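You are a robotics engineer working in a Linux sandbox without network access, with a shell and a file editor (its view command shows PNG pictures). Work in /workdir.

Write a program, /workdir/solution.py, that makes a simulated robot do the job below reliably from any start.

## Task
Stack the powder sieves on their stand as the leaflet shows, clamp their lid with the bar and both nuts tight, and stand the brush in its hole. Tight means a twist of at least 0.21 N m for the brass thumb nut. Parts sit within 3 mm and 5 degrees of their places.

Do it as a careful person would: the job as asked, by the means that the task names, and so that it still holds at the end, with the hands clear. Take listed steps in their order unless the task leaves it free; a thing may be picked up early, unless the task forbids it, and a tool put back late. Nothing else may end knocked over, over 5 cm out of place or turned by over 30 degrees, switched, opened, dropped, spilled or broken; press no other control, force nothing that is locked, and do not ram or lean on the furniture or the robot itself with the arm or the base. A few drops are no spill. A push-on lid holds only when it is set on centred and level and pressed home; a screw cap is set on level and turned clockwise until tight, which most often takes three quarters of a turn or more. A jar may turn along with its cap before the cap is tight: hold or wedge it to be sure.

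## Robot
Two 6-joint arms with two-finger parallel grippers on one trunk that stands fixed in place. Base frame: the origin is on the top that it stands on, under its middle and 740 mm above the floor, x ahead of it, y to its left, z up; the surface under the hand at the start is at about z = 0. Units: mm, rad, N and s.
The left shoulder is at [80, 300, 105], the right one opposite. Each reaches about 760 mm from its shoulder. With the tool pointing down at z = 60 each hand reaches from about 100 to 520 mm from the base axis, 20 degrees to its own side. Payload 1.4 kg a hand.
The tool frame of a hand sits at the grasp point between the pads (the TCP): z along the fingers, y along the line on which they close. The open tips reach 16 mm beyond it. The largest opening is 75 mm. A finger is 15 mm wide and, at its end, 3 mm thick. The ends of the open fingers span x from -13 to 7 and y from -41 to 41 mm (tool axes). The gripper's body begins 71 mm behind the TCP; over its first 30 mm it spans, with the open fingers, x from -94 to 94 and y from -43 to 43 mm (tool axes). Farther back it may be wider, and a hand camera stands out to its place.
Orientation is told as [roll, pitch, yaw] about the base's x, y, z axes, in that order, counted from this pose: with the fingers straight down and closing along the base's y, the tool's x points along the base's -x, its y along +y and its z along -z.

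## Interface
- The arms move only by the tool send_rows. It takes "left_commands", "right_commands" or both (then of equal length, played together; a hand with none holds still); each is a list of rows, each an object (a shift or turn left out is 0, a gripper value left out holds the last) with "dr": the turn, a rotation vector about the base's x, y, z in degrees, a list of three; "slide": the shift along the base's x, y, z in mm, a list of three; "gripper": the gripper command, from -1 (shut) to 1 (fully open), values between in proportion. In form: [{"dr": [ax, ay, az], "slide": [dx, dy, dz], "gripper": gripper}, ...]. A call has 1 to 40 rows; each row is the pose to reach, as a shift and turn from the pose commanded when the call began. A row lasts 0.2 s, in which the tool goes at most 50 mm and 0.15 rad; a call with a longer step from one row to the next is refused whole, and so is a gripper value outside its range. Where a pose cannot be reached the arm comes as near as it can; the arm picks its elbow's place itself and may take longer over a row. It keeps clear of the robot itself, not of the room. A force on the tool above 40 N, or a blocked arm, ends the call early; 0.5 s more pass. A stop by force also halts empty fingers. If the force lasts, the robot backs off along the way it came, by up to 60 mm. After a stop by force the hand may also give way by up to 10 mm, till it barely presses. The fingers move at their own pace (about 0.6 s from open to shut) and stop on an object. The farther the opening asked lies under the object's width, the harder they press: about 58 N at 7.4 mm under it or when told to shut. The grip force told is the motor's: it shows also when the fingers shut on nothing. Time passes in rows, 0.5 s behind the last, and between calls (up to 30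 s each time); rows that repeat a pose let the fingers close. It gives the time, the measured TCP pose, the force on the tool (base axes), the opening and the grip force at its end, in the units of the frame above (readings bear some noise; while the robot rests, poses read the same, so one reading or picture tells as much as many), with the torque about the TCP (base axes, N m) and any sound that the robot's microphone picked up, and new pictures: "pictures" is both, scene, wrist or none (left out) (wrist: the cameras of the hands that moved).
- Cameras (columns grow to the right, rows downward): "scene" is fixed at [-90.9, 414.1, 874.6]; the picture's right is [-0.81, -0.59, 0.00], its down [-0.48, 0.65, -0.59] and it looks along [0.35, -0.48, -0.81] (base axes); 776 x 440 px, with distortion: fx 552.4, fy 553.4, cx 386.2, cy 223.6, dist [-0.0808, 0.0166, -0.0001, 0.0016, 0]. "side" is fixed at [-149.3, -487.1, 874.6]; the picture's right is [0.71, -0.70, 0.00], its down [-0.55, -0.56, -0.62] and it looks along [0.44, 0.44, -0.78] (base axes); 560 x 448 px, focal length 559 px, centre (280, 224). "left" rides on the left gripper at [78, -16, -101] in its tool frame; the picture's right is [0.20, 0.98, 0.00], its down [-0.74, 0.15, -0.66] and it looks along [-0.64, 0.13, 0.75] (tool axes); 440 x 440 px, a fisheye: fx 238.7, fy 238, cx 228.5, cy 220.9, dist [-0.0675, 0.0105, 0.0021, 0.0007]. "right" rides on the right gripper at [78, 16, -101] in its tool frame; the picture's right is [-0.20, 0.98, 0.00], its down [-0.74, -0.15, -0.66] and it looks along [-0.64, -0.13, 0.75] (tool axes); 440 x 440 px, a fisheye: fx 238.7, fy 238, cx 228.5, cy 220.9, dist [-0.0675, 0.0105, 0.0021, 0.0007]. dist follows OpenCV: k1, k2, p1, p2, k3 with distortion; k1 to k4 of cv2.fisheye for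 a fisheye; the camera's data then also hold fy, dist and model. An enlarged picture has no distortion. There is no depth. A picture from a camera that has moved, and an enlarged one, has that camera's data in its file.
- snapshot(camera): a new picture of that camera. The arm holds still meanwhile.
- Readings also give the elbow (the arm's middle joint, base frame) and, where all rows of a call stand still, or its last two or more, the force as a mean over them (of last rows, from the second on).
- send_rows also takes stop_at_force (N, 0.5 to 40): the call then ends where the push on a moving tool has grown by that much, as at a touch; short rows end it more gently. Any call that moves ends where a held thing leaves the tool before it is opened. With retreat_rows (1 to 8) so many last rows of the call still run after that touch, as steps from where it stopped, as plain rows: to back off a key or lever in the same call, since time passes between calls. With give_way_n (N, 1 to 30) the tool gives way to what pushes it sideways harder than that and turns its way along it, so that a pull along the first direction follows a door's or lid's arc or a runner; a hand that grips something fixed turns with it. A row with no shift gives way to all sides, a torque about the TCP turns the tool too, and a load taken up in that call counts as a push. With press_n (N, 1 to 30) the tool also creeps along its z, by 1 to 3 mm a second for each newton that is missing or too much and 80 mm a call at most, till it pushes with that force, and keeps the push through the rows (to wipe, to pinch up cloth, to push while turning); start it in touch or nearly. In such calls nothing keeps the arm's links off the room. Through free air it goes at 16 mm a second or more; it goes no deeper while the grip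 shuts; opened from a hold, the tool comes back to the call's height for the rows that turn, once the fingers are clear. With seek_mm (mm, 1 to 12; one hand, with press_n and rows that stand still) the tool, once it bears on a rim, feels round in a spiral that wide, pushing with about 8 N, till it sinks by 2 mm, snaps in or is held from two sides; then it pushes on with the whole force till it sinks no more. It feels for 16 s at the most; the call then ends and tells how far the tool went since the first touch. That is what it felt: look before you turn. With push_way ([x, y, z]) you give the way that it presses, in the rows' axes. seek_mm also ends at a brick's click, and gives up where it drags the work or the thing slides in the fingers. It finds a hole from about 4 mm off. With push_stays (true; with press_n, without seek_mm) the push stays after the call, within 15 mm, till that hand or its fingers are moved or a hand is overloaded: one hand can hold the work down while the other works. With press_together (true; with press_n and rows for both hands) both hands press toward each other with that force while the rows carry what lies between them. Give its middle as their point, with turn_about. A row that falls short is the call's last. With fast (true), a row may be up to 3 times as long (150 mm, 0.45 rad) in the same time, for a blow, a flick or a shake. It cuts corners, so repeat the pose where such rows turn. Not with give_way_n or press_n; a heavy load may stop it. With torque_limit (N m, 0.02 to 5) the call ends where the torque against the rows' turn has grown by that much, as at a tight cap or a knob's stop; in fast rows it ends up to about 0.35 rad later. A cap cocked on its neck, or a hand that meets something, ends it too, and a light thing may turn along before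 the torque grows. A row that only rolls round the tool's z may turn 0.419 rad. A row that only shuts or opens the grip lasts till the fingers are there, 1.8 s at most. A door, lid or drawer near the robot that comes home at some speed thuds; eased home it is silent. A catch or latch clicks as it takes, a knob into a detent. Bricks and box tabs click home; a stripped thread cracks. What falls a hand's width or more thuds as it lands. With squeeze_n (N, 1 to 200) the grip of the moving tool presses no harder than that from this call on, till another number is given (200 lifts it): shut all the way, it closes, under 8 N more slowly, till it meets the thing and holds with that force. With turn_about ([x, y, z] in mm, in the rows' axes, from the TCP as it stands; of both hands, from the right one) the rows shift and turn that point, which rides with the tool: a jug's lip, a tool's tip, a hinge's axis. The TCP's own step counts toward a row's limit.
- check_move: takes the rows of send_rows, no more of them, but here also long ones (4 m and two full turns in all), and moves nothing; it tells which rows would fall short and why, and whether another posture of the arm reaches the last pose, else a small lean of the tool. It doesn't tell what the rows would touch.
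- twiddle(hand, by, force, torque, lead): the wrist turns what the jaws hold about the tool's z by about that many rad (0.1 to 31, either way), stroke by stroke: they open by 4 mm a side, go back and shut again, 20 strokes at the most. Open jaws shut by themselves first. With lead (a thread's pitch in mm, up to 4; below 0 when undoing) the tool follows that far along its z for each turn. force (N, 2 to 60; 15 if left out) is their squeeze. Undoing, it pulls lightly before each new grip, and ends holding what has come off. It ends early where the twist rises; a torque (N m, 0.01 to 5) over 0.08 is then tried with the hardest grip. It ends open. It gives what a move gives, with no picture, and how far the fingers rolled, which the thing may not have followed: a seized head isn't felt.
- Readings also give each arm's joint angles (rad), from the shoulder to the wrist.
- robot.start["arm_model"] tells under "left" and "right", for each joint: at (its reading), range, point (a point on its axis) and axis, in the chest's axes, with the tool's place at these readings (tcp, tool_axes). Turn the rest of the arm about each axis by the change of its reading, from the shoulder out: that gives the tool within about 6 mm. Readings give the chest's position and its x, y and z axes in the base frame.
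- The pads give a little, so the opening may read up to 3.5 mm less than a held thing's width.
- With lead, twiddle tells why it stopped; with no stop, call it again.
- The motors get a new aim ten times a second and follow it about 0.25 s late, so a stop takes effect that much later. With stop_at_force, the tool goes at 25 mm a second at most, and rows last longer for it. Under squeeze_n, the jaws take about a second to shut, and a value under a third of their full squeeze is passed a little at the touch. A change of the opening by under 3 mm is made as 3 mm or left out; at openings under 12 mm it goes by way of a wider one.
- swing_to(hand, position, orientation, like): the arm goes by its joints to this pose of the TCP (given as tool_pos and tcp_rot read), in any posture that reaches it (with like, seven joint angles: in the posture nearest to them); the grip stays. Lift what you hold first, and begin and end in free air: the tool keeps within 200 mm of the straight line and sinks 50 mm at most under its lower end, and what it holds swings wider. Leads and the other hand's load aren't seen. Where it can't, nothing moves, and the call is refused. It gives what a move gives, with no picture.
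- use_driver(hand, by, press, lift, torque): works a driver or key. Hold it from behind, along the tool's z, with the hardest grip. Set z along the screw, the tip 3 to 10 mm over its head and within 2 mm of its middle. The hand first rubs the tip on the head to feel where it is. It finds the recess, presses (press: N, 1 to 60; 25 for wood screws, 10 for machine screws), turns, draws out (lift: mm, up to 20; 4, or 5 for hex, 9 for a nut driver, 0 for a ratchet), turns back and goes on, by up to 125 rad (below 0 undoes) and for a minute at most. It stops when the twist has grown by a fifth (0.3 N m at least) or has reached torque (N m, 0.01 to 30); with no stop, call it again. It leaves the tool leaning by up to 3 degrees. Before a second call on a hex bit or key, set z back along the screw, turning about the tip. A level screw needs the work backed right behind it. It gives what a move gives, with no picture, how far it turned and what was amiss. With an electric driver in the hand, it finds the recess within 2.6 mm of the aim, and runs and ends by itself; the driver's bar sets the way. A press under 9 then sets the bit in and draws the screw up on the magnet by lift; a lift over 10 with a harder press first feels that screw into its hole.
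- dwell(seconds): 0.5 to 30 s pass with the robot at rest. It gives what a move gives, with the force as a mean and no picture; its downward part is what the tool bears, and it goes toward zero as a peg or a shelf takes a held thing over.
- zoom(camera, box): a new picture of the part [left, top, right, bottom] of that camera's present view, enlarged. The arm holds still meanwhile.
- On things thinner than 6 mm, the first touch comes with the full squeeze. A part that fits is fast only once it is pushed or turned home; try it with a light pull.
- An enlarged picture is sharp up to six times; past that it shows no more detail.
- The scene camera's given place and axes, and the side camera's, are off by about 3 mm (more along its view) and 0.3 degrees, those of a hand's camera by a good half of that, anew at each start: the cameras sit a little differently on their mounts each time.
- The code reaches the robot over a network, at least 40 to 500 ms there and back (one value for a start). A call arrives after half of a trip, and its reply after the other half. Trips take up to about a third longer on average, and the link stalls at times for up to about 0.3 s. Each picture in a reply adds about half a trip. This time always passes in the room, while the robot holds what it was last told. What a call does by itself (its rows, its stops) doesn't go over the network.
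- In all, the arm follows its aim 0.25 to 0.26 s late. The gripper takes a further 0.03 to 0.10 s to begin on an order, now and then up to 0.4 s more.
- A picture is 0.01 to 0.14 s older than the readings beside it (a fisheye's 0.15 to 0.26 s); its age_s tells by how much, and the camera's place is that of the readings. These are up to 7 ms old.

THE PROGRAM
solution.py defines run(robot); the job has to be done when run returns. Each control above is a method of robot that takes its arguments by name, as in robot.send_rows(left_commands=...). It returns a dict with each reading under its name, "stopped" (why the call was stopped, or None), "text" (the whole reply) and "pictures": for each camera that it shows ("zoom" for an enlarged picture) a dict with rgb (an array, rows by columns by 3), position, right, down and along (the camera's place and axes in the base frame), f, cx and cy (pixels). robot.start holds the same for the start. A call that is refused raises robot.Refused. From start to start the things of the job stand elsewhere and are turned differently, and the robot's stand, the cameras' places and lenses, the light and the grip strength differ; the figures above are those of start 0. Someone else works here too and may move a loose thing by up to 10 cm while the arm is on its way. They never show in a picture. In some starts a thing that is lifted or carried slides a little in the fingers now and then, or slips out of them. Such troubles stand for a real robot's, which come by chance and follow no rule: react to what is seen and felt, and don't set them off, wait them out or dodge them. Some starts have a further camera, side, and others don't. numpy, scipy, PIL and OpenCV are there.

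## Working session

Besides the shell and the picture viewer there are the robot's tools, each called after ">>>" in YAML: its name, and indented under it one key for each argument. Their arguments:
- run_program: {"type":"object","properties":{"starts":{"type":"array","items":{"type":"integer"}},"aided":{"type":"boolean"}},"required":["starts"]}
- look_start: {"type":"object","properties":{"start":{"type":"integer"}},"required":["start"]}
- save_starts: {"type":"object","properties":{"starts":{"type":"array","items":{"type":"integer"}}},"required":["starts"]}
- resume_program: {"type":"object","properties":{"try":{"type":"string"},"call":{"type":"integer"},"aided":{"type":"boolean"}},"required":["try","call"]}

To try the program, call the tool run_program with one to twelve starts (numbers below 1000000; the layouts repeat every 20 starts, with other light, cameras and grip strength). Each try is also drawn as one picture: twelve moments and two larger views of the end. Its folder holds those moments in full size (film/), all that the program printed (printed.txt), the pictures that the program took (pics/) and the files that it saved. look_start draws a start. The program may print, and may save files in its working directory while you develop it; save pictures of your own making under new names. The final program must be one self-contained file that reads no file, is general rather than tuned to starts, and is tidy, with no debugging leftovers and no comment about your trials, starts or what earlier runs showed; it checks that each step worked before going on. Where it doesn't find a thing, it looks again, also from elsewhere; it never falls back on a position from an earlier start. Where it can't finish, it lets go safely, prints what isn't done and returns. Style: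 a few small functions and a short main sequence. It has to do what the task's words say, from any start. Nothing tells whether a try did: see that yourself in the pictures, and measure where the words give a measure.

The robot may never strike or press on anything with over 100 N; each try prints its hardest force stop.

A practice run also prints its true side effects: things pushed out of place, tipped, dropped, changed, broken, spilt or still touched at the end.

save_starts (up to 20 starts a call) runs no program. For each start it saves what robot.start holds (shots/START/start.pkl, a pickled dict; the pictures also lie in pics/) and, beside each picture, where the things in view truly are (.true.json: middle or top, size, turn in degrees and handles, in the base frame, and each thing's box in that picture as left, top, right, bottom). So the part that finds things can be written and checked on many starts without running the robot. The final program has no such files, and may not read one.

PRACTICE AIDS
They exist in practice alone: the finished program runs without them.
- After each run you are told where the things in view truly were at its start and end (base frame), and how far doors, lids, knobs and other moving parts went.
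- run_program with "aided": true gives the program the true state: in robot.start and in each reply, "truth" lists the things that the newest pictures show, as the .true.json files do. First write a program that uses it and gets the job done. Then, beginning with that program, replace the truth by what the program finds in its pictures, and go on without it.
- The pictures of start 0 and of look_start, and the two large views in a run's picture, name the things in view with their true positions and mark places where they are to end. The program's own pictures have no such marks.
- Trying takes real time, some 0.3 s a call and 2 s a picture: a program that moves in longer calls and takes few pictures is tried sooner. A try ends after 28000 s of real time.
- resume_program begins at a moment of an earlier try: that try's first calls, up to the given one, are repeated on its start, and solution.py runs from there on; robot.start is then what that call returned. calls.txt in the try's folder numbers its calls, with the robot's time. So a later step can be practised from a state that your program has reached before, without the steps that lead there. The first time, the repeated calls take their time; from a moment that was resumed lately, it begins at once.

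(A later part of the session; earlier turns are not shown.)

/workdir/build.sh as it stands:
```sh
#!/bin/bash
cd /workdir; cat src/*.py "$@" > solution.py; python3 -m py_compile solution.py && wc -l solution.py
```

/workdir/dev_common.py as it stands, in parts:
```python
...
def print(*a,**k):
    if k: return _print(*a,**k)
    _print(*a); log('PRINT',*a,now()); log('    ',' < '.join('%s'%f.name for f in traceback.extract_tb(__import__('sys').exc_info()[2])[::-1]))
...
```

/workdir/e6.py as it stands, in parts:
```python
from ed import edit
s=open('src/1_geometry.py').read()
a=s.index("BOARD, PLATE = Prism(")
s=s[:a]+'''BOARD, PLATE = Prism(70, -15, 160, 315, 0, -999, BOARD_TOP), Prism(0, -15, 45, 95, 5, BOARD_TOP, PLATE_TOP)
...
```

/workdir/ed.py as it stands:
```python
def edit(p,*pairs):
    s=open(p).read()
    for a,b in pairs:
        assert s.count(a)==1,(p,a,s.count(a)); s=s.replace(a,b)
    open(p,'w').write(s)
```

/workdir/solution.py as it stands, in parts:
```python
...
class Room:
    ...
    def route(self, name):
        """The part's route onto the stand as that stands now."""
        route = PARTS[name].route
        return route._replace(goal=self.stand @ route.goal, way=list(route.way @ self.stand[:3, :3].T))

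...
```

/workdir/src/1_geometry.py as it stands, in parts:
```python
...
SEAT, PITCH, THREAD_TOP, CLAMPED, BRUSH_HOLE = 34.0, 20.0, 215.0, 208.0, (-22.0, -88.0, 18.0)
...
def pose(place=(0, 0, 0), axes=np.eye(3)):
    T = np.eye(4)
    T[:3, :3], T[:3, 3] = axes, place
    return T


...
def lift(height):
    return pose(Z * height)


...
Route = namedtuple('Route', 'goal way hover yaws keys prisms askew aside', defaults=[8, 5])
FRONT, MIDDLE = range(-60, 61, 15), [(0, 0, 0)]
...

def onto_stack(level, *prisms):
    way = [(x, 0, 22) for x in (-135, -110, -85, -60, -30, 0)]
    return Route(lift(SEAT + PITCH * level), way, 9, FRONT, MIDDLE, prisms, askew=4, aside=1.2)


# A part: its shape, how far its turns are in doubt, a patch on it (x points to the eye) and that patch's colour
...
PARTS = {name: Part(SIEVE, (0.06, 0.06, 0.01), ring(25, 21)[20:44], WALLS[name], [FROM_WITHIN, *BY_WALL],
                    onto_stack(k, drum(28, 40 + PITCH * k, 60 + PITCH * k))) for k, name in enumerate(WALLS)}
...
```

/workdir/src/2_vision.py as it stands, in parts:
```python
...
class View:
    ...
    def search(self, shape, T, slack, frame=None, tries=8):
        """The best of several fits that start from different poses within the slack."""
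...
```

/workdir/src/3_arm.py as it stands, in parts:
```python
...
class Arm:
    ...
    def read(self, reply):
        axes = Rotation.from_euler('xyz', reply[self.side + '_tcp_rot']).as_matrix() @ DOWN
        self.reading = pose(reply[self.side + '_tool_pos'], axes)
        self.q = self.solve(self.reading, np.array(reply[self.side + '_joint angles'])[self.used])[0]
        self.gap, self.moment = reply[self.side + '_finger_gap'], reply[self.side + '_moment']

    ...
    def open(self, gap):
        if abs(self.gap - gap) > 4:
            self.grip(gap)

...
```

```bash
cd /workdir; cat src/4_room.py; diff -r bak/src_058 src; ls bak; cat t64.py; cat dev_common.py | head -80
```

```text
# ---------------------------------------------------------------- the room

FURNITURE = [(Shape([BOARD, *(Prism(0, y - 15, 999, 300, 0, 0, 120) for y in (-880, 880))], step=999), pose()),
             (Shape([Prism(100, 0, 100, 330, 0, -50, 285)], step=999), pose((246, 0, 0)) @ turn(Y, 20))]
MOUNTS = Shape([drum(50, 0, 50), drum(42, 0, 130, -8), drum(45, 0, 300, -50),
                drum(58, 0, 110, 60, 300), drum(58, 0, 110, 60, -300)])


class Room:
    """The two arms, what stands where, and the ways between it."""

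    def __init__(self, robot):
        self.arms = left, right = Arm(robot, 'left'), Arm(robot, 'right')
        left.other, right.other, self.robot = right, left, robot
        self.stand, self.stack, self.last_seen, self.setbacks = pose(), [], None, 0
        self.loose, self.things, self.looks = list(PARTS), {}, {}

    def lost(self):
        return [name for name in self.loose if name not in (*self.things, *(arm.load for arm in self.arms))]

    def miss(self, name):
        """Take the part for lost."""
        self.last_seen = self.things.pop(name)[:3, 3]

    def route(self, name):
        """The part's route onto the stand as that stands now."""
        route = PARTS[name].route
        return route._replace(goal=self.stand @ route.goal, way=list(route.way @ self.stand[:3, :3].T))

    def solids(self, skip=()):
        things = [(PARTS[name].shape, T) for name, T in self.things.items() if name not in skip]
        return [(stand_shape(*self.stack), self.stand), *things]

    def clearances(self, arm, q, gap, skip=(), others=None):
        """The room between the arm at these joint angles and the table, each thing and the robot itself."""
        points, radii = arm.placed(q, gap, skip)
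        gaps = [points[..., 2]] + [shape.distance(apply(inv(T), points)) for shape, T in FURNITURE + self.solids(skip)]
        balls, sizes = arm.other.placed(arm.other.q if others is None else others, arm.other.gap, skip)
        gaps.append(np.min([cKDTree(balls[..., sizes == size, :].reshape(-1, 3)).query(points, 1, 0.05, 2, 160)[0]
                            - size - 25 for size in np.unique(sizes)], 0).clip(None, 999))
        mounts = MOUNTS.distance(points - arm.base)
        points, _, pivots = arm.body(q, gap, skip)
        hand, bone = points - pivots[..., 1:2, :], unit(pivots[..., 2:3, :] - pivots[..., 1:2, :])
        upper_arm = norm(hand - np.maximum((hand * bone).sum(-1, keepdims=True), 0) * bone, axis=-1) - 52
        upper_arm[..., -12:] = 999
        return (np.stack([*gaps, mounts, upper_arm], -2) - radii).min(-1) * ([1] * len(gaps) + [2, 3])

    def ease(self, arm, poses, gap, floor=0, **options):
        """How easily the hand follows each row of poses from each of them on; it needs most room where it comes in."""
        q, margin = arm.joints(poses)
        room, good = np.zeros(margin.shape), np.minimum(margin, margin[:, -1:]) > 0
        if good.any():
            gaps = self.clearances(arm, q[good], gap, **options)
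            room[good] = np.minimum(gaps.min(1), gaps[:, 0] - floor)
        onward = np.minimum.accumulate(np.minimum(120 * margin, room + 5)[:, ::-1], 1)[:, ::-1]
        return np.minimum(onward, 0.4 * room + 5)

    def ways(self, arm, ends, wish):
        """Free ways between two sets of joint angles, the shortest first, with so much room to spare."""
        spare = self.clearances(arm, ends, arm.gap)
        wishes = wish + np.eye(spare.shape[1])[0] * (100 if self.lost() else 38)

        def roomy(q):
            near_ends = (spare[:, None] + 20 * norm(q - ends[:, None], axis=2, keepdims=True)).min(0)
            return (self.clearances(arm, q, arm.gap) > np.minimum(wishes, near_ends) - 2).all(1)

        @lru_cache(None)
        def free(i, j):
            q = np.linspace(stops[i], stops[j], 4 + int(abs(stops[i] - stops[j]).max() / 0.04))
            return all(roomy(q[k::4]).all() for k in (2, 0, 1, 3))

        near = ends[0] + CHANCE.uniform(-1, 2, (90, 1)).clip(0, 1) * (ends[1] - ends[0])
        pull = CHANCE.uniform(0, 1.1, (len(near), 1)) * CHANCE.uniform(0.6, 1.2, near.shape)
        stops = near + pull * (raised(near) - near) + CHANCE.normal(0, 0.08, near.shape)
        stops = stops.clip(arm.limits[0] + 0.05, arm.limits[1] - 0.05)
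        stops = np.vstack([ends, raised(ends), stops[roomy(stops)]])
        lengths = norm(stops[:, None] - stops, axis=2)
        pairs = sorted(permutations(range(len(stops)), 2), key=lambda ij: lengths[(0, *ij), (*ij, 1)].sum())
        for i, j in islice(((i, j) for i, j in pairs if free(0, i) and free(j, 1)), 300):
            if free(i, j):
                yield stops[[i, j, 1]]

    def travel(self, arm, T):
        """Bring the tool to T; the tighter the way, the slower."""
        arm.catch_up()
        arm.drift = pose()
        goal, margin = arm.joints(T)
        if min(self.clearances(arm, goal, arm.gap).min(), margin) < 0 or not arm.can_reach(goal):
            raise NoWay('there is no room for the hand')
        for wish in (25, 25, 15, 8):
            for way in islice(self.ways(arm, np.array([arm.q, goal]), wish), 8):
                if arm.can_follow(way):
                    return arm.follow(way, wish + 5)
        raise NoWay('there is no free way')

    def park(self, *arms):
        """Bring the hands out of the way; one that is hemmed in goes after the other."""
        for excused, arm in product((NoWay, ()), arms):
            arm.drift = pose()
            if norm((arm.tool() - arm.home())[:3, 3]) > 30:
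                with suppress(excused):
                    self.travel(arm, arm.home())
dev_drop036.py
solution_038.py
solution_058.py
src_028
src_030
src_033
src_034
src_035
src_036
src_037
src_038
src_058
from replay import *
from multiprocessing import Pool
cv2.setNumThreads(1)
def job(st):
    r=Rec('runs/058_start%d'%st,st%20); room=r.room
    wide=[n for n in r.names[4:] if 'zoom' not in n]; r.calibrate(wide[:8])
    full=stand_shape(*[p for n in (*SIEVES,'lid') for p in PARTS[n].route.prisms]); out=[]
    zs=[n for n in r.names if 'zoom' in n]; zs=zs[int(len(zs)*0.5):]
    for n in zs:
        c=r.load(n); cam=r.cam(c)
        if c['f']>520: continue
        # which arm: the one whose nominal mount explains a reachable pose
        best=None
        for side,arm in zip(('left','right'),room.arms):
            c0=dict(c); 
            T=cam.copy(); 
            if (cam[1,3]-r.S[1]>0)!=(side=='left'): continue
            v=View(c,pose(-r.S)@cam)
            Ts,sh=v.search(full,pose(),np.repeat([22,0.06],3),lift(100),6)
            if sh<0.42: continue
            Ts,sh=v.fit(full,Ts,np.repeat([3,0.01],3),Ts@lift(100),reaches=(4,3,2,2))
            eye=apply(inv(Ts),v.eye); lat=unit(np.cross(Z,eye*(1,1,0))); lat*=np.sign(lat[0]); o=[]
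            for k in (2,4,6):
                G=Ts@lift(SEAT+PITCH*k); T2,s2=v.fit(Shape([drum(28,6,26)],blanks=[drum(28,-100,6),drum(28,26,146-PITCH*k)]),G,(3,3,.3,.002,.002,.002),reaches=(10,6,3,2))
                o.append('%5.1f(%.1f)'%((inv(G)@T2)[:3,3]@lat,s2))
            out.append('%s %s %.2f lat %s  %s'%(st,n[:3],sh,lat[:2].round(1),' '.join(o)))
    return '\n'.join(out)
if __name__=='__main__':
    for o in Pool(2).map(job,map(int,sys.argv[1:])): print(o)


# ======== dev
import pickle, os, traceback, time
np.set_printoptions(precision=1,suppress=True,linewidth=190)
OUT=open('log.txt','w')
VIEWS=[]; G={'calls':0,'truth':[],'clock':0,'S':np.zeros(3)}
def log(*a): print(*a,file=OUT,flush=True)
def now(): return '[t%.0f c%d cpu%.0f %s]'%(G['clock'],G['calls'],time.process_time(),time.strftime('%H:%M'))
def vec(T): return np.r_[T[:3,3],np.degrees(rotvec(T[:3,:3]))]
class Proxy:
    def __init__(s,r): s.r=r; s.start=r.start; s.Refused=r.Refused
    def __getattr__(s,n):
        def f(**k):
            G['calls']+=1
            try: rep=getattr(s.r,n)(**k)
            except s.r.Refused as e: log('  REFUSED',n,str(e)[:200]); raise
            if n in('zoom','snapshot'): G['truth']=rep.get('truth') or []
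            G['clock']=rep.get('clock',G['clock'])
            if n=='check_move' and 'fall short' in rep['text']: log('  short:',rep['text'][:170])
            return rep
        return f
def keep(v,tag,items=()):
    im=v.lens['rgb'][:,:,::-1].copy()
    im[v.depth<9e3]=im[v.depth<9e3]*.8+(30,0,0)
    for shape,T in items:
        for p in v.outline(shape,T)[1]: cv2.circle(im,(int(p[0]*16),int(p[1]*16)),10,(255,0,255),-1,cv2.LINE_AA,4)
    n=len(VIEWS); VIEWS.append(tag); cv2.imwrite('o%03d_%s.jpg'%(n,tag),im,[1,80])
    pickle.dump((tag,{k:x for k,x in v.lens.items() if k!='rgb'},cv2.imencode('.png',v.lens['rgb'])[1],v.camera,[i[1] for i in items],cv2.imencode('.png',np.uint16(v.depth))[1],[tuple(p) for p in G['room'].stack] if 'room' in G else []),open('o%03d_%s.pkl'%(n,tag),'wb')); return n
NAMES={'steel sieve pan':'pan','sieve lid':'lid','clamp bar':'bar','sieve brush':'brush','brass thumb nut':'nut','sieve stand':'stand'}
def short(t): return NAMES.get(t['name'],t['name'].split()[0] if 'powder' in t['name'] else None)
def tagof(shape): return {id(SIEVE):'sieve',id(LID):'lid',id(NUT):'nut',id(BAR):'bar',id(BRUSH):'brush'}.get(id(shape),'stand')
def truly(tag,at=None):
    c=[(short(t),np.array(t['centre'])-G['S']-(0,-15*(tag=='stand'),t['size'][2]/2),t['tilt'],t['yaw']) for t in G['truth'] if short(t)==tag or tag=='sieve' and short(t) in SIEVES]
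    if not c: return ''
    n,p,ti,y=min(c,key=lambda c:0 if at is None else norm(c[1]-at)); return 'TRUE %s %s t%d y%d'%(n,p,ti,y)
def note(a): return [l for l in a.reply['text'].split('\n') if (not l.startswith(('left','right','chest','clock','truth')) or 'short' in l) and l]
_command=command
def command(motions,*a,**k):
    try: return _command(motions,*a,**k)
    finally:
        self=next(iter(motions))
        if note(self): log('  NOTE',self.side,str(note(self))[:400].replace('the commanded pose','cp').replace('the force on the tool changed by as much as was asked; cp now lies on the row\'s line, as far along as the tool got','touch'),'F',self.force,'gap',self.gap,'at',self.tool()[:3,3],now())
        if __import__('sys')._getframe(1).f_code.co_name=='stroke':
            log('   step' if not a else '   shut',*['%s %s F%s M%.2f %.1f |'%(m.side[0],vec(m.tool()@inv(grasp(BY_FLATS,STROKE_LEAN)))[[0,1,2,5]],m.force,m.moment[2],m.gap) for m in G['room'].arms],now())
            if not a and G.get('aided') and (max(m.moment[2] for m in motions)>0.22 or G['calls']-G.get('peek',0)>40):
                G['peek']=G['calls']; self.robot.snapshot(camera='scene'); log('    peek',truly('nut',np.array([0,55,210])),truly('nut',np.array([0,-55,210])),truly('stand'),truly('bar'))
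        if G['clock']>G.get('limit',2800): raise SystemError('watchdog')
SIEVES=tuple(WALLS)
_read=Arm.read
def _rd(self,reply): self.reply=reply; _read(self,reply)
Arm.read=_rd
Arm.force=property(lambda s:np.array(s.reply[s.side+'_contact_force']))
_grip=Arm.grip
def _g(self,gap):
    _grip(self,gap)
    if self.manner and gap==self.manner.hold: log('   grip',self.gap,self.reply[self.side+'_grasp_force'],'F',self.force)
Arm.grip=_g
_search=View.search
def _s(self,shape,T,slack,frame=None,tries=8):
    T2,share=_search(self,shape,T,slack,frame,tries); F=T if frame is None else frame
    if self.lens.get('model')!='fisheye':
        n=keep(self,G['eye'][0]+tagof(shape),[(shape,T2)])
        log('   see',n,G['eye'][0],tagof(shape),'d',vec(inv(F)@T2@inv(T)@F),'%.2f'%share,'at',T2[:3,3],'t%.0f'%tilt(T2),truly(tagof(shape),T2[:3,3]))
    return T2,share
View.search=_s
_look=Arm.look
def _l(self,points=None,margin=0):
    G['eye']=self.side; v=_look(self,points,margin)
    if points is None: log(' view',keep(v,self.side[0]+'wide'),self.side,self.tool()[:3,3],now())
    return v
Arm.look=_l
_learn=Arm.learn
def _le(self):
    T=self.tool(); d=vec(T)-vec(inv(self.drift)@T); _learn(self); log('  learn',self.side,d[:3],'off',np.degrees(self.offsets),self.base+G['S'])
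Arm.learn=_le
def wrap(name,after):
    f=globals()[name]
    def g(*a,**k):
        r=f(*a,**k); after(r,*a,**k); return r
```

```bash
cd /workdir; ls runs/058_start114 | head -20; ls runs/055_start73 | grep -v '^o[0-9]' | head -20; ls *.py | tr '\n' ' '; cat runs/058_start114/*.txt | grep -v '^[0-9]' | head -30 | cut -c1-250
```

```text
calls.txt
film
film.png
pics
printed.txt
solution.py
calls.txt
film
film.png
log.txt
pics
printed.txt
solution.py
state_bar.pkl
state_black.pkl
state_blue.pkl
state_brush.pkl
state_green.pkl
state_left_nut.pkl
state_lid.pkl
state_pan.pkl
state_red.pkl
state_right_nut.pkl
state_tightening_the_nuts.pkl
state_white.pkl
state_yellow.pkl
acc.py ana.py common.py dev_common.py dev_exp.py dev_exp2.py dev_exp_lidbar.py dev_first.py dev_job.py dev_place.py dev_survey.py dev_util.py dev_x.py devlib.py dims.py e1.py e2.py e3.py e4.py e5.py e6.py ed.py exp.py kin.py mont.py probe.py replay.py sl.py solution.py t1.py t10.py t11.py t12.py t13.py t14.py t15.py t16.py t17.py t18.py t19.py t2.py t20.py t21.py t22.py t23.py t24.py t25.py t26.py t27.py t28.py t29.py t3.py t30.py t31.py t32.py t33.py t34.py t35.py t36.py t37.py t4.py t40.py t41.py t42.py t43.py t44.py t45.py t5.py t50.py t51.py t52.py t53.py t6.py t60.py t61.py t62.py t63.py t64.py t7.py t8.py t9.py t_bar.py truthlib.py vis.py 
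```

```bash
cd /workdir; sed -n 80,140p dev_common.py | cut -c1-260; grep -n "FINAL\|END" runs/055_start73/log.txt | head; tail -22 runs/055_start73/log.txt | cut -c1-220
```

```text
        r=f(*a,**k); after(r,*a,**k); return r
    globals()[name]=g
wrap('cross_check',lambda T,room,arm,keys: log('  fused',vec(T),truly(tagof(PARTS[arm.load].shape),T[:3,3]),'F',arm.force))
wrap('pick_out',lambda r,room,*a: log('  lost',room.lost()))
wrap('plan',lambda p,room,name,T,route: log(' plan',name,T[:3,3],'t%.0f'%tilt(T),'route' if route else 'relay',p and (p.arm.side,p.grip.spot,p.lean,int(vec(p.start.end)[5]),len(p.start.way),int(p.start.ease),p.goal and (int(vec(p.goal.end)[5]),len(p.goal.way),
wrap('let_go',lambda r,room,arm: log('  let go',now()))
wrap('watch',lambda r,room,arm,p,o: log('  watch from',(arm.other.tool()@arm.mount)[:3,3]-p,now()))
wrap('check_stand',lambda r,room: log('  stand',vec(room.stand),now()))
_ways=Room.ways
def _w(self,arm,ends,wish):
    if wish<25: log('  tight way',arm.side,wish,self.clearances(arm,ends,arm.gap).astype(int).tolist(),now())
    return _ways(self,arm,ends,wish)
Room.ways=_w
_print=print
def print(*a,**k):
    if k: return _print(*a,**k)
    _print(*a); log('PRINT',*a,now()); log('    ',' < '.join('%s'%f.name for f in traceback.extract_tb(__import__('sys').exc_info()[2])[::-1]))
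_persist=persist
def persist(room,step,name):
    G['room']=room
    try: save(room,name.replace(' ','_'))
    except Exception: log(traceback.format_exc())
    _persist(room,step,name); log('DONE',name,now())
def save(room,tag):
    ds=[{k:(tuple(v) if k=='manner' and v else v) for k,v in a.__dict__.items() if k not in('robot','other')} for a in room.arms]
    pickle.dump((G['S'],ds,{k:([tuple(p) for p in v] if k=='stack' else {n:l[1:] for n,l in v.items()} if k=='looks' else v) for k,v in room.__dict__.items() if k not in('arms','robot')}),open('state_%s.pkl'%tag,'wb')); log('SAVED',tag,now())
def restore(robot,path):
    G['S'],ds,rd=pickle.load(open('/workdir/runs/'+path,'rb')); room=Room.__new__(Room); room.arms=[]; room.robot=robot
    for d in ds:
        a=Arm.__new__(Arm); a.__dict__.update(d); a.robot=robot; a.manner=a.manner and Grip(*a.manner); room.arms.append(a)
    room.arms[0].other,room.arms[1].other=room.arms[1],room.arms[0]
    room.__dict__.update(rd); room.stack=[Prism(*p) for p in room.stack]; room.looks={n:(PARTS[n].shape,*l) for n,l in room.looks.items()}; G['room']=room
    return room
_run=run
def run(robot):
    robot=Proxy(robot); G['truth']=tr=robot.start.get('truth',[])
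    G['aided']=bool(tr)
    if tr: G['S']=np.array([t['centre'] for t in tr if t['name']=='sieve stand'][0])*[1,1,0]+[0,15,0]
    log('S',G['S'],[(short(t),*(np.array(t['centre'])-G['S']).astype(int).tolist()) for t in tr if short(t)])
    try: _run(robot)
    except Exception: log(traceback.format_exc()); _print('CRASH',traceback.format_exc()[-200:])
    finally: log('END',now())
664:END [t1579 c1171 cpu166 12:45]
   see 336 l stand d [-0.   0.1  0.3  0.1 -0.   0.1] 0.82 at [0.  0.2 0.3] t0 TRUE stand [-1.   1.  11.5] t0 y-91
   see 337 l brush d [ 1.4  2.8 -7.1 -0.  -2.7 -0. ] 0.75 at [-25.1 -89.3  28.6] t1 TRUE brush [-25.  -88.   37.5] t0 y-76
  fused [-22.4 -90.4  31.7  -0.8  -0.   60.1] TRUE brush [-25.  -88.   37.5] t0 y-76 F [0.9 0.8 2.8]
   see 338 r brush d [ 0.5 -0.2  4.1  0.2  3.   0. ] 0.66 at [-22.9 -89.3  40. ] t3 TRUE brush [-23.  -84.   43.5] t0 y-76
   see 339 r stand d [-0.  -0.7 -2.6 -0.2  0.   0.1] 0.73 at [-0.  -1.1 -2.6] t0 TRUE stand [-1.   1.  11.5] t0 y-91
   see 340 l stand d [ 0.1  0.2  0.1 -0.  -0.  -0.1] 0.82 at [0.1 0.1 0.1] t0 TRUE stand [-1.   1.  11.5] t0 y-91
   see 341 l brush d [ 2.6  2.1 -4.9  0.1 -3.1  0. ] 0.69 at [-23.7 -85.2  37.4] t0 TRUE brush [-23.  -84.   43.5] t0 y-76
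  fused [-21.5 -86.1  39.3   0.   -0.3  59.9] TRUE brush [-23.  -84.   43.5] t0 y-76 F [-1.8 -1.8 -0.5]
   see 342 r brush d [ 0.4 -0.1  3.1  0.3  2.8  0. ] 0.65 at [-23.5 -91.1  37.2] t3 TRUE brush [-25.  -87.   38.5] t0 y-76
   see 343 r stand d [ 0.6 -0.8  0.3 -0.1  0.1 -0.3] 0.72 at [ 0.4 -1.1  0.3] t0 TRUE stand [-1.   1.  11.5] t0 y-91
   see 344 l stand d [ 0.1  0.2  0.  -0.  -0.   0. ] 0.82 at [0.1 0.2 0. ] t0 TRUE stand [-1.   1.  11.5] t0 y-91
   see 345 l brush d [ 0.8  2.6 -5.2 -0.  -2.5  0. ] 0.74 at [-25.5 -88.4  31.4] t0 TRUE brush [-25.  -87.   38.5] t0 y-76
  fused [-23.  -89.5  33.5  -0.2   0.3  60.2] TRUE brush [-25.  -87.   38.5] t0 y-76 F [-2.1 -0.6 -0.6]
   see 346 r brush d [-0.9 -0.2  3.1  1.1  0.5  0. ] 0.63 at [-22.8 -89.6  18.6] t1 TRUE brush [-23.  -86.   20.5] t1 y-76
   see 347 r stand d [-0.8 -0.8 -0.1 -0.1 -0.1 -0.5] 0.74 at [-0.6 -1.  -0.1] t0 TRUE stand [-1.   1.  11.5] t0 y-91
   see 348 l stand d [0.  0.1 0.  0.1 0.  0.1] 0.83 at [0.  0.2 0. ] t0 TRUE stand [-1.   1.  11.5] t0 y-91
   see 349 l brush d [ -0.4   3.2 -10.3   0.2  -0.1  -0. ] 0.76 at [-24.5 -87.5   8.3] t2 TRUE brush [-23.  -86.   20.5] t1 y-76
  fused [-21.5 -88.7  13.1   0.9   1.   60.2] TRUE brush [-23.  -86.   20.5] t1 y-76 F [-0.7  1.2  2.1]
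  let go [t1564 c1164 cpu161 12:44]
   see 350 l brush d [-0.7  2.  -0.4  0.6  0.3 -0. ] 0.76 at [-24.  -87.6  17.6] t1 TRUE brush [-24.  -86.   18.5] t0 y-76
DONE brush [t1579 c1171 cpu166 12:45]
END [t1579 c1171 cpu166 12:45]
```

```bash
cd /workdir; grep -n -A45 "take lid\|== bar\|install bar" runs/055_start73/log.txt | cut -c1-200 | head -5; grep -n "^[^ ]" runs/055_start73/log.txt | cut -c1-140 | head -60
```

```text
1:S [280.  75.   0.] [('pan', -114, -188, 19), ('white', -123, -19, 13), ('blue', 51, -295, 25), ('yellow', 37, 307, 23), ('green', 159, -21
26:SAVED pan [t46 c28 cpu9 11:32]
134:DONE pan [t208 c142 cpu43 11:36]
135:SAVED white [t208 c142 cpu43 11:36]
164:DONE white [t290 c205 cpu51 11:39]
165:SAVED blue [t290 c205 cpu51 11:39]
204:DONE blue [t392 c290 cpu60 11:42]
205:SAVED yellow [t392 c290 cpu60 11:42]
234:DONE yellow [t476 c352 cpu70 11:44]
235:SAVED green [t476 c352 cpu70 11:44]
269:DONE green [t566 c426 cpu77 11:46]
270:SAVED red [t566 c426 cpu77 11:46]
299:DONE red [t634 c480 cpu83 11:48]
300:SAVED black [t634 c480 cpu83 11:48]
329:DONE black [t698 c534 cpu90 11:50]
330:SAVED lid [t698 c534 cpu90 11:50]
369:DONE lid [t785 c614 cpu102 11:54]
370:SAVED bar [t785 c614 cpu102 11:54]
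400:DONE bar [t867 c679 cpu113 11:56]
401:SAVED left_nut [t867 c679 cpu113 11:56]
430:DONE left nut [t952 c749 cpu125 11:59]
431:SAVED right_nut [t952 c749 cpu125 11:59]
460:DONE right nut [t1035 c821 cpu133 12:02]
461:SAVED tightening_the_nuts [t1035 c821 cpu133 12:02]
623:DONE tightening the nuts [t1438 c1063 cpu140 12:39]
624:SAVED brush [t1438 c1063 cpu140 12:39]
663:DONE brush [t1579 c1171 cpu166 12:45]
664:END [t1579 c1171 cpu166 12:45]
```

```bash
cd /workdir; cat > t65.py <<'E'
import re,glob,numpy as np
np.set_printoptions(precision=2,suppress=True,linewidth=190)
A=[];F=[]
for f in sorted(glob.glob('runs/055_start*/log.txt')+glob.glob('runs/037_start*/log.txt')):
    L=open(f).read().split('\n'); row=[]; st=np.zeros(2); fr=[]
    for i,l in enumerate(L):
        m=re.search(r'TRUE stand \[(.*?)\]',l)
        if m and 'see' in l: st=np.array(m.group(1).split(),float)[:2]
        if l.startswith('DONE') and l.split()[1] in 'pan white blue yellow green red black lid'.split():
            n=l.split()[1]; p=[np.nan]*2; q=[np.nan]*2
            for k in range(i,i-8,-1):
                m=re.search(r'TRUE %s \[(.*?)\]'%n,L[k])
                if m and 'see' in L[k] and 'let go' in L[k-1]: p=np.array(m.group(1).split(),float)[:2]-st; break
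            for k in range(i,i-8,-1):
                m=re.search(r'fused \[(.*?)\]',L[k])
                if m: q=np.array(m.group(1).split(),float)[:2]; break
            row.append(p); fr.append(q)
    if len(row)==8: A.append(row); F.append(fr); print(f[5:18].ljust(14),'x',np.array(row)[:,0].astype(int),'y',np.array(row)[:,1].astype(int))
A=np.array(A);F=np.array(F)
print('true mean',np.nanmean(A,0).T,'sd',np.nanstd(A,0).T,sep='\n'); print('fused mean',np.nanmean(F,0).T,'sd',np.nanstd(F,0).T,sep='\n')
E
python3 t65.py 2>/dev/null
```

```text
037_start40/l  x [ 1  0  1 -1  1  0 -1  0] y [0 1 0 0 0 0 2 1]
037_start41/l  x [1 0 0 0 2 0 0 0] y [ 0  0 -1  1  1  0  0  0]
037_start43/l  x [ 0 -1  0 -1  0  0  0  0] y [ 0  0  1  1  0  0  0 -1]
037_start44/l  x [1 1 0 0 0 0 0 2] y [ 0 -1  0  1  0  1  1  1]
037_start45/l  x [0 1 1 0 0 0 1 0] y [ 0  1  0  1  0  0 -1 -1]
037_start48/l  x [ 0  0  0  0  0  0 -1  0] y [-1  0 -1  0  1  0  0  0]
037_start49/l  x [ 0  0  0  0  1  0 -2  0] y [-1  0 -1  0  0  1  0  0]
037_start53/l  x [ 1  0  0  0  1 -1 -2  0] y [ 0 -1 -1  1  0  0 -1  1]
037_start55/l  x [ 0  1  0  0  1  1  0 -1] y [0 0 1 1 0 0 1 0]
037_start56/l  x [0 0 1 0 0 0 1 1] y [0 0 0 1 0 0 0 1]
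037_start58/l  x [1 0 1 0 1 1 1 1] y [0 1 1 1 0 1 0 1]
037_start59/l  x [ 1  1  1  0  0  0 -1  0] y [ 0  1 -1  1  1  1 -1  2]
055_start100/  x [ 0  0  1  1  0  1 -1  0] y [0 0 1 1 1 0 1 1]
055_start102/  x [ 1  0  0 -1  0  0  0  0] y [0 1 0 0 0 1 0 1]
055_start103/  x [0 0 1 0 1 1 0 1] y [ 0 -1  1  0  0  1  0  0]
055_start108/  x [ 1 -1  1  0  0  1  0 -1] y [0 0 0 1 0 0 1 1]
055_start72/l  x [ 1  0  0  0  0  0  0 -1] y [ 0  0 -1  1  0  1  0 -1]
055_start73/l  x [ 1  0  0 -1  0  0  0 -1] y [ 0  0  0  0  1  0 -1  1]
055_start74/l  x [0 1 0 1 1 0 0 2] y [ 1  0  0  0 -1  1 -1  1]
055_start75/l  x [ 0  0  1  0  1  0 -1  0] y [0 1 0 1 0 0 1 1]
055_start76/l  x [1 1 1 0 1 1 1 1] y [0 1 0 0 0 0 0 0]
055_start77/l  x [ 1  1  1  0  0  0 -2 -1] y [ 0  0  0 -1  0  0 -1  0]
055_start78/l  x [0 0 0 1 0 0 0 0] y [ 0  0 -1  0  0  0  0  0]
055_start79/l  x [1 0 1 0 1 0 0 0] y [0 1 0 0 0 0 1 0]
true mean
[[ 0.54  0.21  0.5  -0.04  0.5   0.21 -0.29  0.12]
 [-0.04  0.21 -0.08  0.5   0.17  0.33  0.08  0.42]]
sd
[[0.5  0.58 0.5  0.54 0.58 0.5  0.89 0.83]
 [0.35 0.64 0.7  0.58 0.47 0.47 0.81 0.76]]
fused mean
[[ 0.34  0.34  0.23  0.09  0.17  0.22  0.02  0.04]
 [-0.21 -0.01 -0.29  0.47 -0.03  0.15 -0.03  0.05]]
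sd
[[0.29 0.37 0.37 0.4  0.47 0.42 0.51 0.51]
 [0.35 0.46 0.64 0.48 0.46 0.52 0.49 0.56]]
```

```bash
cd /workdir; sed -n 690,730p runs/058_start114/calls.txt | cut -c1-150; for s in 73 74 76 100 108; do echo == $s; awk '/SAVED bar/,/DONE bar/' runs/055_start$s/log.txt | grep -E "fused|NOTE|let go" | cut -c1-150; done
```

```text
690 923.8 s send_rows
691 924.0 s zoom
692 924.5 s check_move
693 925.2 s check_move
694 929.3 s send_rows
695 929.9 s check_move
696 942.1 s check_move
697 947.2 s send_rows
698 947.4 s zoom
699 947.9 s zoom
700 948.9 s zoom
701 950.8 s send_rows
702 951.9 s send_rows
703 953.0 s send_rows
704 954.2 s send_rows
705 955.3 s send_rows
706 956.4 s send_rows
707 957.5 s send_rows
708 958.6 s send_rows
709 958.8 s zoom
710 959.4 s zoom
711 960.2 s zoom
712 961.3 s zoom
713 962.6 s send_rows
714 963.8 s send_rows
715 965.0 s send_rows
716 966.1 s send_rows
717 967.2 s send_rows
718 968.3 s send_rows
719 968.5 s zoom
720 969.0 s zoom
721 970.0 s zoom
722 970.4 s zoom
723 971.7 s send_rows
724 972.9 s send_rows
725 974.0 s send_rows
726 975.1 s send_rows
727 976.2 s send_rows
728 977.3 s send_rows
729 981.1 s send_rows
730 981.3 s zoom
== 73
  fused [  0.3   1.6 233.3   0.   -0.5 -90. ] TRUE bar [  0.   2. 235.] t1 y-90 F [-3.6  1.  -4.9]
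  fused [  0.4   0.8 226.7   0.1   0.4 -90.1] TRUE bar [  1.   1. 229.] t0 y-90 F [-0.7  0.4 -3.7]
  fused [ -0.   -1.  200.1   0.5  -0.5 -90. ] TRUE bar [  0.  -1. 201.] t1 y-90 F [ 2.8 -0.5  4.2]
  let go [t856 c672 cpu112 11:56]
== 74
  fused [ -0.8  -0.  232.7  -0.   -0.2 -90. ] TRUE bar [ -1.   0. 235.] t1 y-90 F [ 1.  -0.2  0.3]
  fused [ -0.2  -0.2 225.9  -0.1  -0.4 -90.1] TRUE bar [  0.   0. 228.] t1 y-90 F [ 4.2 -4.3  3.5]
  fused [  0.5  -0.7 198.3   0.   -0.4 -89.9] TRUE bar [  1.   0. 200.] t0 y-90 F [ 3.5 -4.1  2.4]
  let go [t1216 c868 cpu143 12:05]
== 76
  fused [ -1.2   2.3 230.6  -0.2   0.1 -90. ] TRUE bar [ -1.   3. 232.] t0 y-90 F [ 4.6 -4.9  3.5]
  fused [ -0.4  -0.4 227.9  -0.1  -0.2 -90.1] TRUE bar [  0.   0. 230.] t1 y-90 F [ 1.2 -1.9  1.9]
  fused [  0.4  -0.8 198.4   0.2  -0.2 -90.1] TRUE bar [  1.  -1. 200.] t1 y-90 F [ 3.3 -4.6  3.7]
  let go [t1070 c732 cpu125 12:00]
== 100
  fused [ -0.3   0.8 234.   -0.1  -0.1 -90.3] TRUE bar [  0.   1. 235.] t1 y-90 F [ 0.7 -1.2 -0.4]
  fused [  0.3  -0.5 226.7  -0.2  -0.1 -90.1] TRUE bar [  0.   1. 228.] t1 y-90 F [ 0.   1.1 -3.5]
  fused [  0.4  -0.3 199.2  -0.2  -0.9 -90. ] TRUE bar [  1.   0. 201.] t1 y-90 F [ 2.3 -4.   4.3]
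  let go [t944 c743 cpu127 11:59]
== 108
  fused [ -0.2  -1.5 232.8  -0.4   0.1 -90.2] TRUE bar [  1.  -1. 234.] t0 y90 F [ 2.4 -0.8  2. ]
  fused [ -0.8  -0.4 226.7  -0.1   0.2 -90.2] TRUE bar [  0.   0. 228.] t1 y90 F [ 3.3 -1.4  3.6]
  fused [  0.4  -0.1 198.2   0.    0.2 -89.9] TRUE bar [  1.   0. 200.] t1 y90 F [ 2.6 -2.   2.2]
  let go [t1014 c769 cpu142 11:59]
```

```bash
cd /workdir; cat > t66.py <<'E'
import sys,glob
for f in sorted(glob.glob('runs/058_start*/calls.txt')):
    L=[l.split() for l in open(f) if l[0].isdigit()]
    t=[float(l[1]) for l in L]; s=''
    for i,l in enumerate(L[1:],1):
        d=t[i]-t[i-1]
        s+={'zoom':'z','snapshot':'s','check_move':'c'}.get(l[3],'.' if d<2.2 else str(min(9,int(d))))
    import re
    # segments from the three-look of put to the next check_move
    segs=[m.group(0) for m in re.finditer(r'zzz[^cs]*',s) if m.group(0).count('zzzz')>=1]
    print(f[9:17],len(segs))
    for g in segs[-4:-1]: print('     ',g[:110])
E
python3 t66.py
```

```text
start112 13
      zzz..........zzzz......zzzz......3zzzz..z
      zzz.....zzzz.zzzz.......5.zzzz..z
      zzz...........zzzz...zzzz......2zzzz..z
start113 13
      zzz.........zzzz.....zzzz......3zzzz..z
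      zzz......zzzz.....zzzz....2zzzz..z
      zzz...........zzzz......zzzz......2zzzz..z
start114 15
      zzz........zzzz......zzzz......3zzzz..z
      zzz2..........zzzz..zzzz.......5.zzzz..z
      zzz....zzzz..zzzz......2zzzz..z
start115 15
      zzz..............zzzz......zzzz....zzzz.....zzzz..z
      zzz.........zzzz..zzzz.......zzzz..z
      zzz..........zzzz2
start116 16
      zzz.......zzzz.....zzzz..2zzzz2.z
      zzz...........zzzz2
      zzz..........zzzz...zzzz2
start117 13
      zzz......zzzz......zzzz......3zzzz..z
      zzz.....zzzz......zzzz.......zzzz..z
      zzz.........zzzz..zzzz......2zzzz..z
start118 13
      zzz.....zzzz......zzzz......3zzzz..z
      zzz........zzzz...zzzz......2zzzz..z
      zzz.......zzzz..zzzz......26.zzzz..z
start119 13
      zzz.........zzzz....zzzz......4zzzz..z
      zzz..........zzzz.....zzzz......25.......zzzz......zzzz.......5.zzzz..z
      zzz...........zzzz......zzzz......2zzzz..z
start120 15
      zzz....zzzz.zzzz....3zzzz22z
      zzz.........zzzz......zzzz......262.....zzzz..zzzz......26.....zzzz...zzzz.....26.zzzz22z
      zzz2.........zzzz......zzzz.2zzzz22z
start121 14
      zzz.............zzzz......zzzz......zzzz..zzzz......4zzzz..z
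      zzz.........zzzz......zzzz.......zzzz..z
      zzz..........zzzz.zzzz......2zzzz..z
start122 13
      zzz...........zzzz...zzzz....4zzzz22z
      zzz....zzzz......zzzz......26.zzzz.2z
      zzz2..........zzzz....zzzz...2zzzz22z
start123 15
      zzz........zzzz...zzzz......2zzzz..z
      zzz.........zzzz.zzzz......2zzzz..z
      zzz.............zzzz2
```

```bash
cd /workdir; python3 - <<'E'
from ed import edit
edit('src/1_geometry.py',('''def onto_stack(level, *prisms):
    way = [(x, 0, 22) for x in (-135, -110, -85, -60, -30, 0)]
    return Route(lift(SEAT + PITCH * level), way, 9, FRONT, MIDDLE, prisms, askew=4, aside=1.2)
''','''def onto_stack(level, *prisms):
    """The stack is built a little short, since work at the rods jogs it away from the robot."""
    goal, way = pose((-0.8 - 0.1 * level, 0, SEAT + PITCH * level)), [(x, 0, 22) for x in range(-135, 1, 27)]
    return Route(goal, way, 9, FRONT, MIDDLE, prisms, askew=4, aside=1.2)
'''))
edit('src/1_geometry.py',('''    goal, way = pose((-0.8 - 0.1 * level, 0, SEAT + PITCH * level)), [(x, 0, 22) for x in range(-135, 1, 27)]
''','''    goal = pose((-0.8 - 0.1 * level, 0, SEAT + PITCH * level))
    way = [(x, 0, 22) for x in (-135, -110, -85, -60, -30, 0)]
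'''))
E
./build.sh; diff solution.py bak/solution_058.py; grep -n "\.goal" solution.py | cut -c1-170; python3 -c "
import solution as s
for n,p in s.PARTS.items(): print(n,p.route.goal[:3,3])"; sed -n 1,30p solution.py
```

```text
1425 solution.py
246,247d245
<     """The stack is built a little short, since work at the rods jogs it away from the robot."""
<     goal = pose((-0.8 - 0.1 * level, 0, SEAT + PITCH * level))
249c247
<     return Route(goal, way, 9, FRONT, MIDDLE, prisms, askew=4, aside=1.2)
---
>     return Route(lift(SEAT + PITCH * level), way, 9, FRONT, MIDDLE, prisms, askew=4, aside=1.2)
721:        return route._replace(goal=self.stand @ route.goal, way=list(route.way @ self.stand[:3, :3].T))
928:    if room.last_seen is not None and norm((room.last_seen - route.goal[:3, 3])[:2]) < 80:
930:        batches.append(np.array([route.goal @ pose(shift) @ turn(Z, route.yaws[0]) for shift in shifts]))
973:    costs = np.reshape([[mismatch(name, *look) + 1e-5 * norm((T - PARTS[name].route.goal)[:2, 3])
1008:        spots = np.vstack([spots, *[room.route(room.loose[0]).goal[:3, 3] + 10 * Z] * 8])
1057:    x, y, z = (T - route.goal)[:3, 3]
1074:    way = route.way if norm((T - route.goal)[:2, 3]) < 25 else FROM_ABOVE
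1077:        goals = approaches(room, arm, hand, route.goal, route.way, route.yaws, gap, [name]) if onward else [None]
1292:        goal, yaws, arm.drift = pose(room.route(name).goal[:3, 3]), np.arange(-90, 11, 5) * arm.sign, pose()
1390:    if choice.goal:
1391:        put(room, choice.arm, choice.goal.end, choice.goal.way)
pan [-0.8  0.  34. ]
white [-0.9  0.  54. ]
blue [-1.  0. 74.]
yellow [-1.1  0.  94. ]
green [ -1.2   0.  114. ]
red [ -1.3   0.  134. ]
black [ -1.4   0.  154. ]
lid [ -1.5   0.  174. ]
bar [  0.   0. 202.]
left nut [  0.  55. 215.]
right nut [  0. -55. 215.]
brush [-22. -88.  18.]
"""Stack the powder sieves, clamp their lid with the bar and both nuts, and stand the brush in its hole.

Places are given in the stand's frame: the origin lies on the table under the seat, y runs along the two
rods and z is up. Each arm learns its joint errors from its camera's views of the stand, and each grasp
and placement is measured with that camera just before it is made.
"""
from collections import ChainMap, namedtuple
from contextlib import suppress
from functools import lru_cache
from itertools import islice, permutations, product

import cv2
import numpy as np
from numpy.linalg import inv, norm
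from scipy.optimize import least_squares, linear_sum_assignment
from scipy.spatial import cKDTree
from scipy.spatial.transform import Rotation

X, Y, Z = np.eye(3)
CHANCE = np.random.default_rng(0)
DOWN = np.diag([-1.0, 1.0, -1.0])
BOARD_TOP, PLATE_TOP, ROD_TOP, RODS = 12.0, 32.0, 223.0, (55.0, -55.0)
SEAT, PITCH, THREAD_TOP, CLAMPED, BRUSH_HOLE = 34.0, 20.0, 215.0, 208.0, (-22.0, -88.0, 18.0)


class Trouble(Exception):
    """A step did not work out."""


class NoWay(Trouble):
```

```bash
cd /workdir; cp solution.py bak/solution_059.py; cp -r src bak/src_059; python3 -m py_compile solution.py && echo ok
```

```text
ok
```

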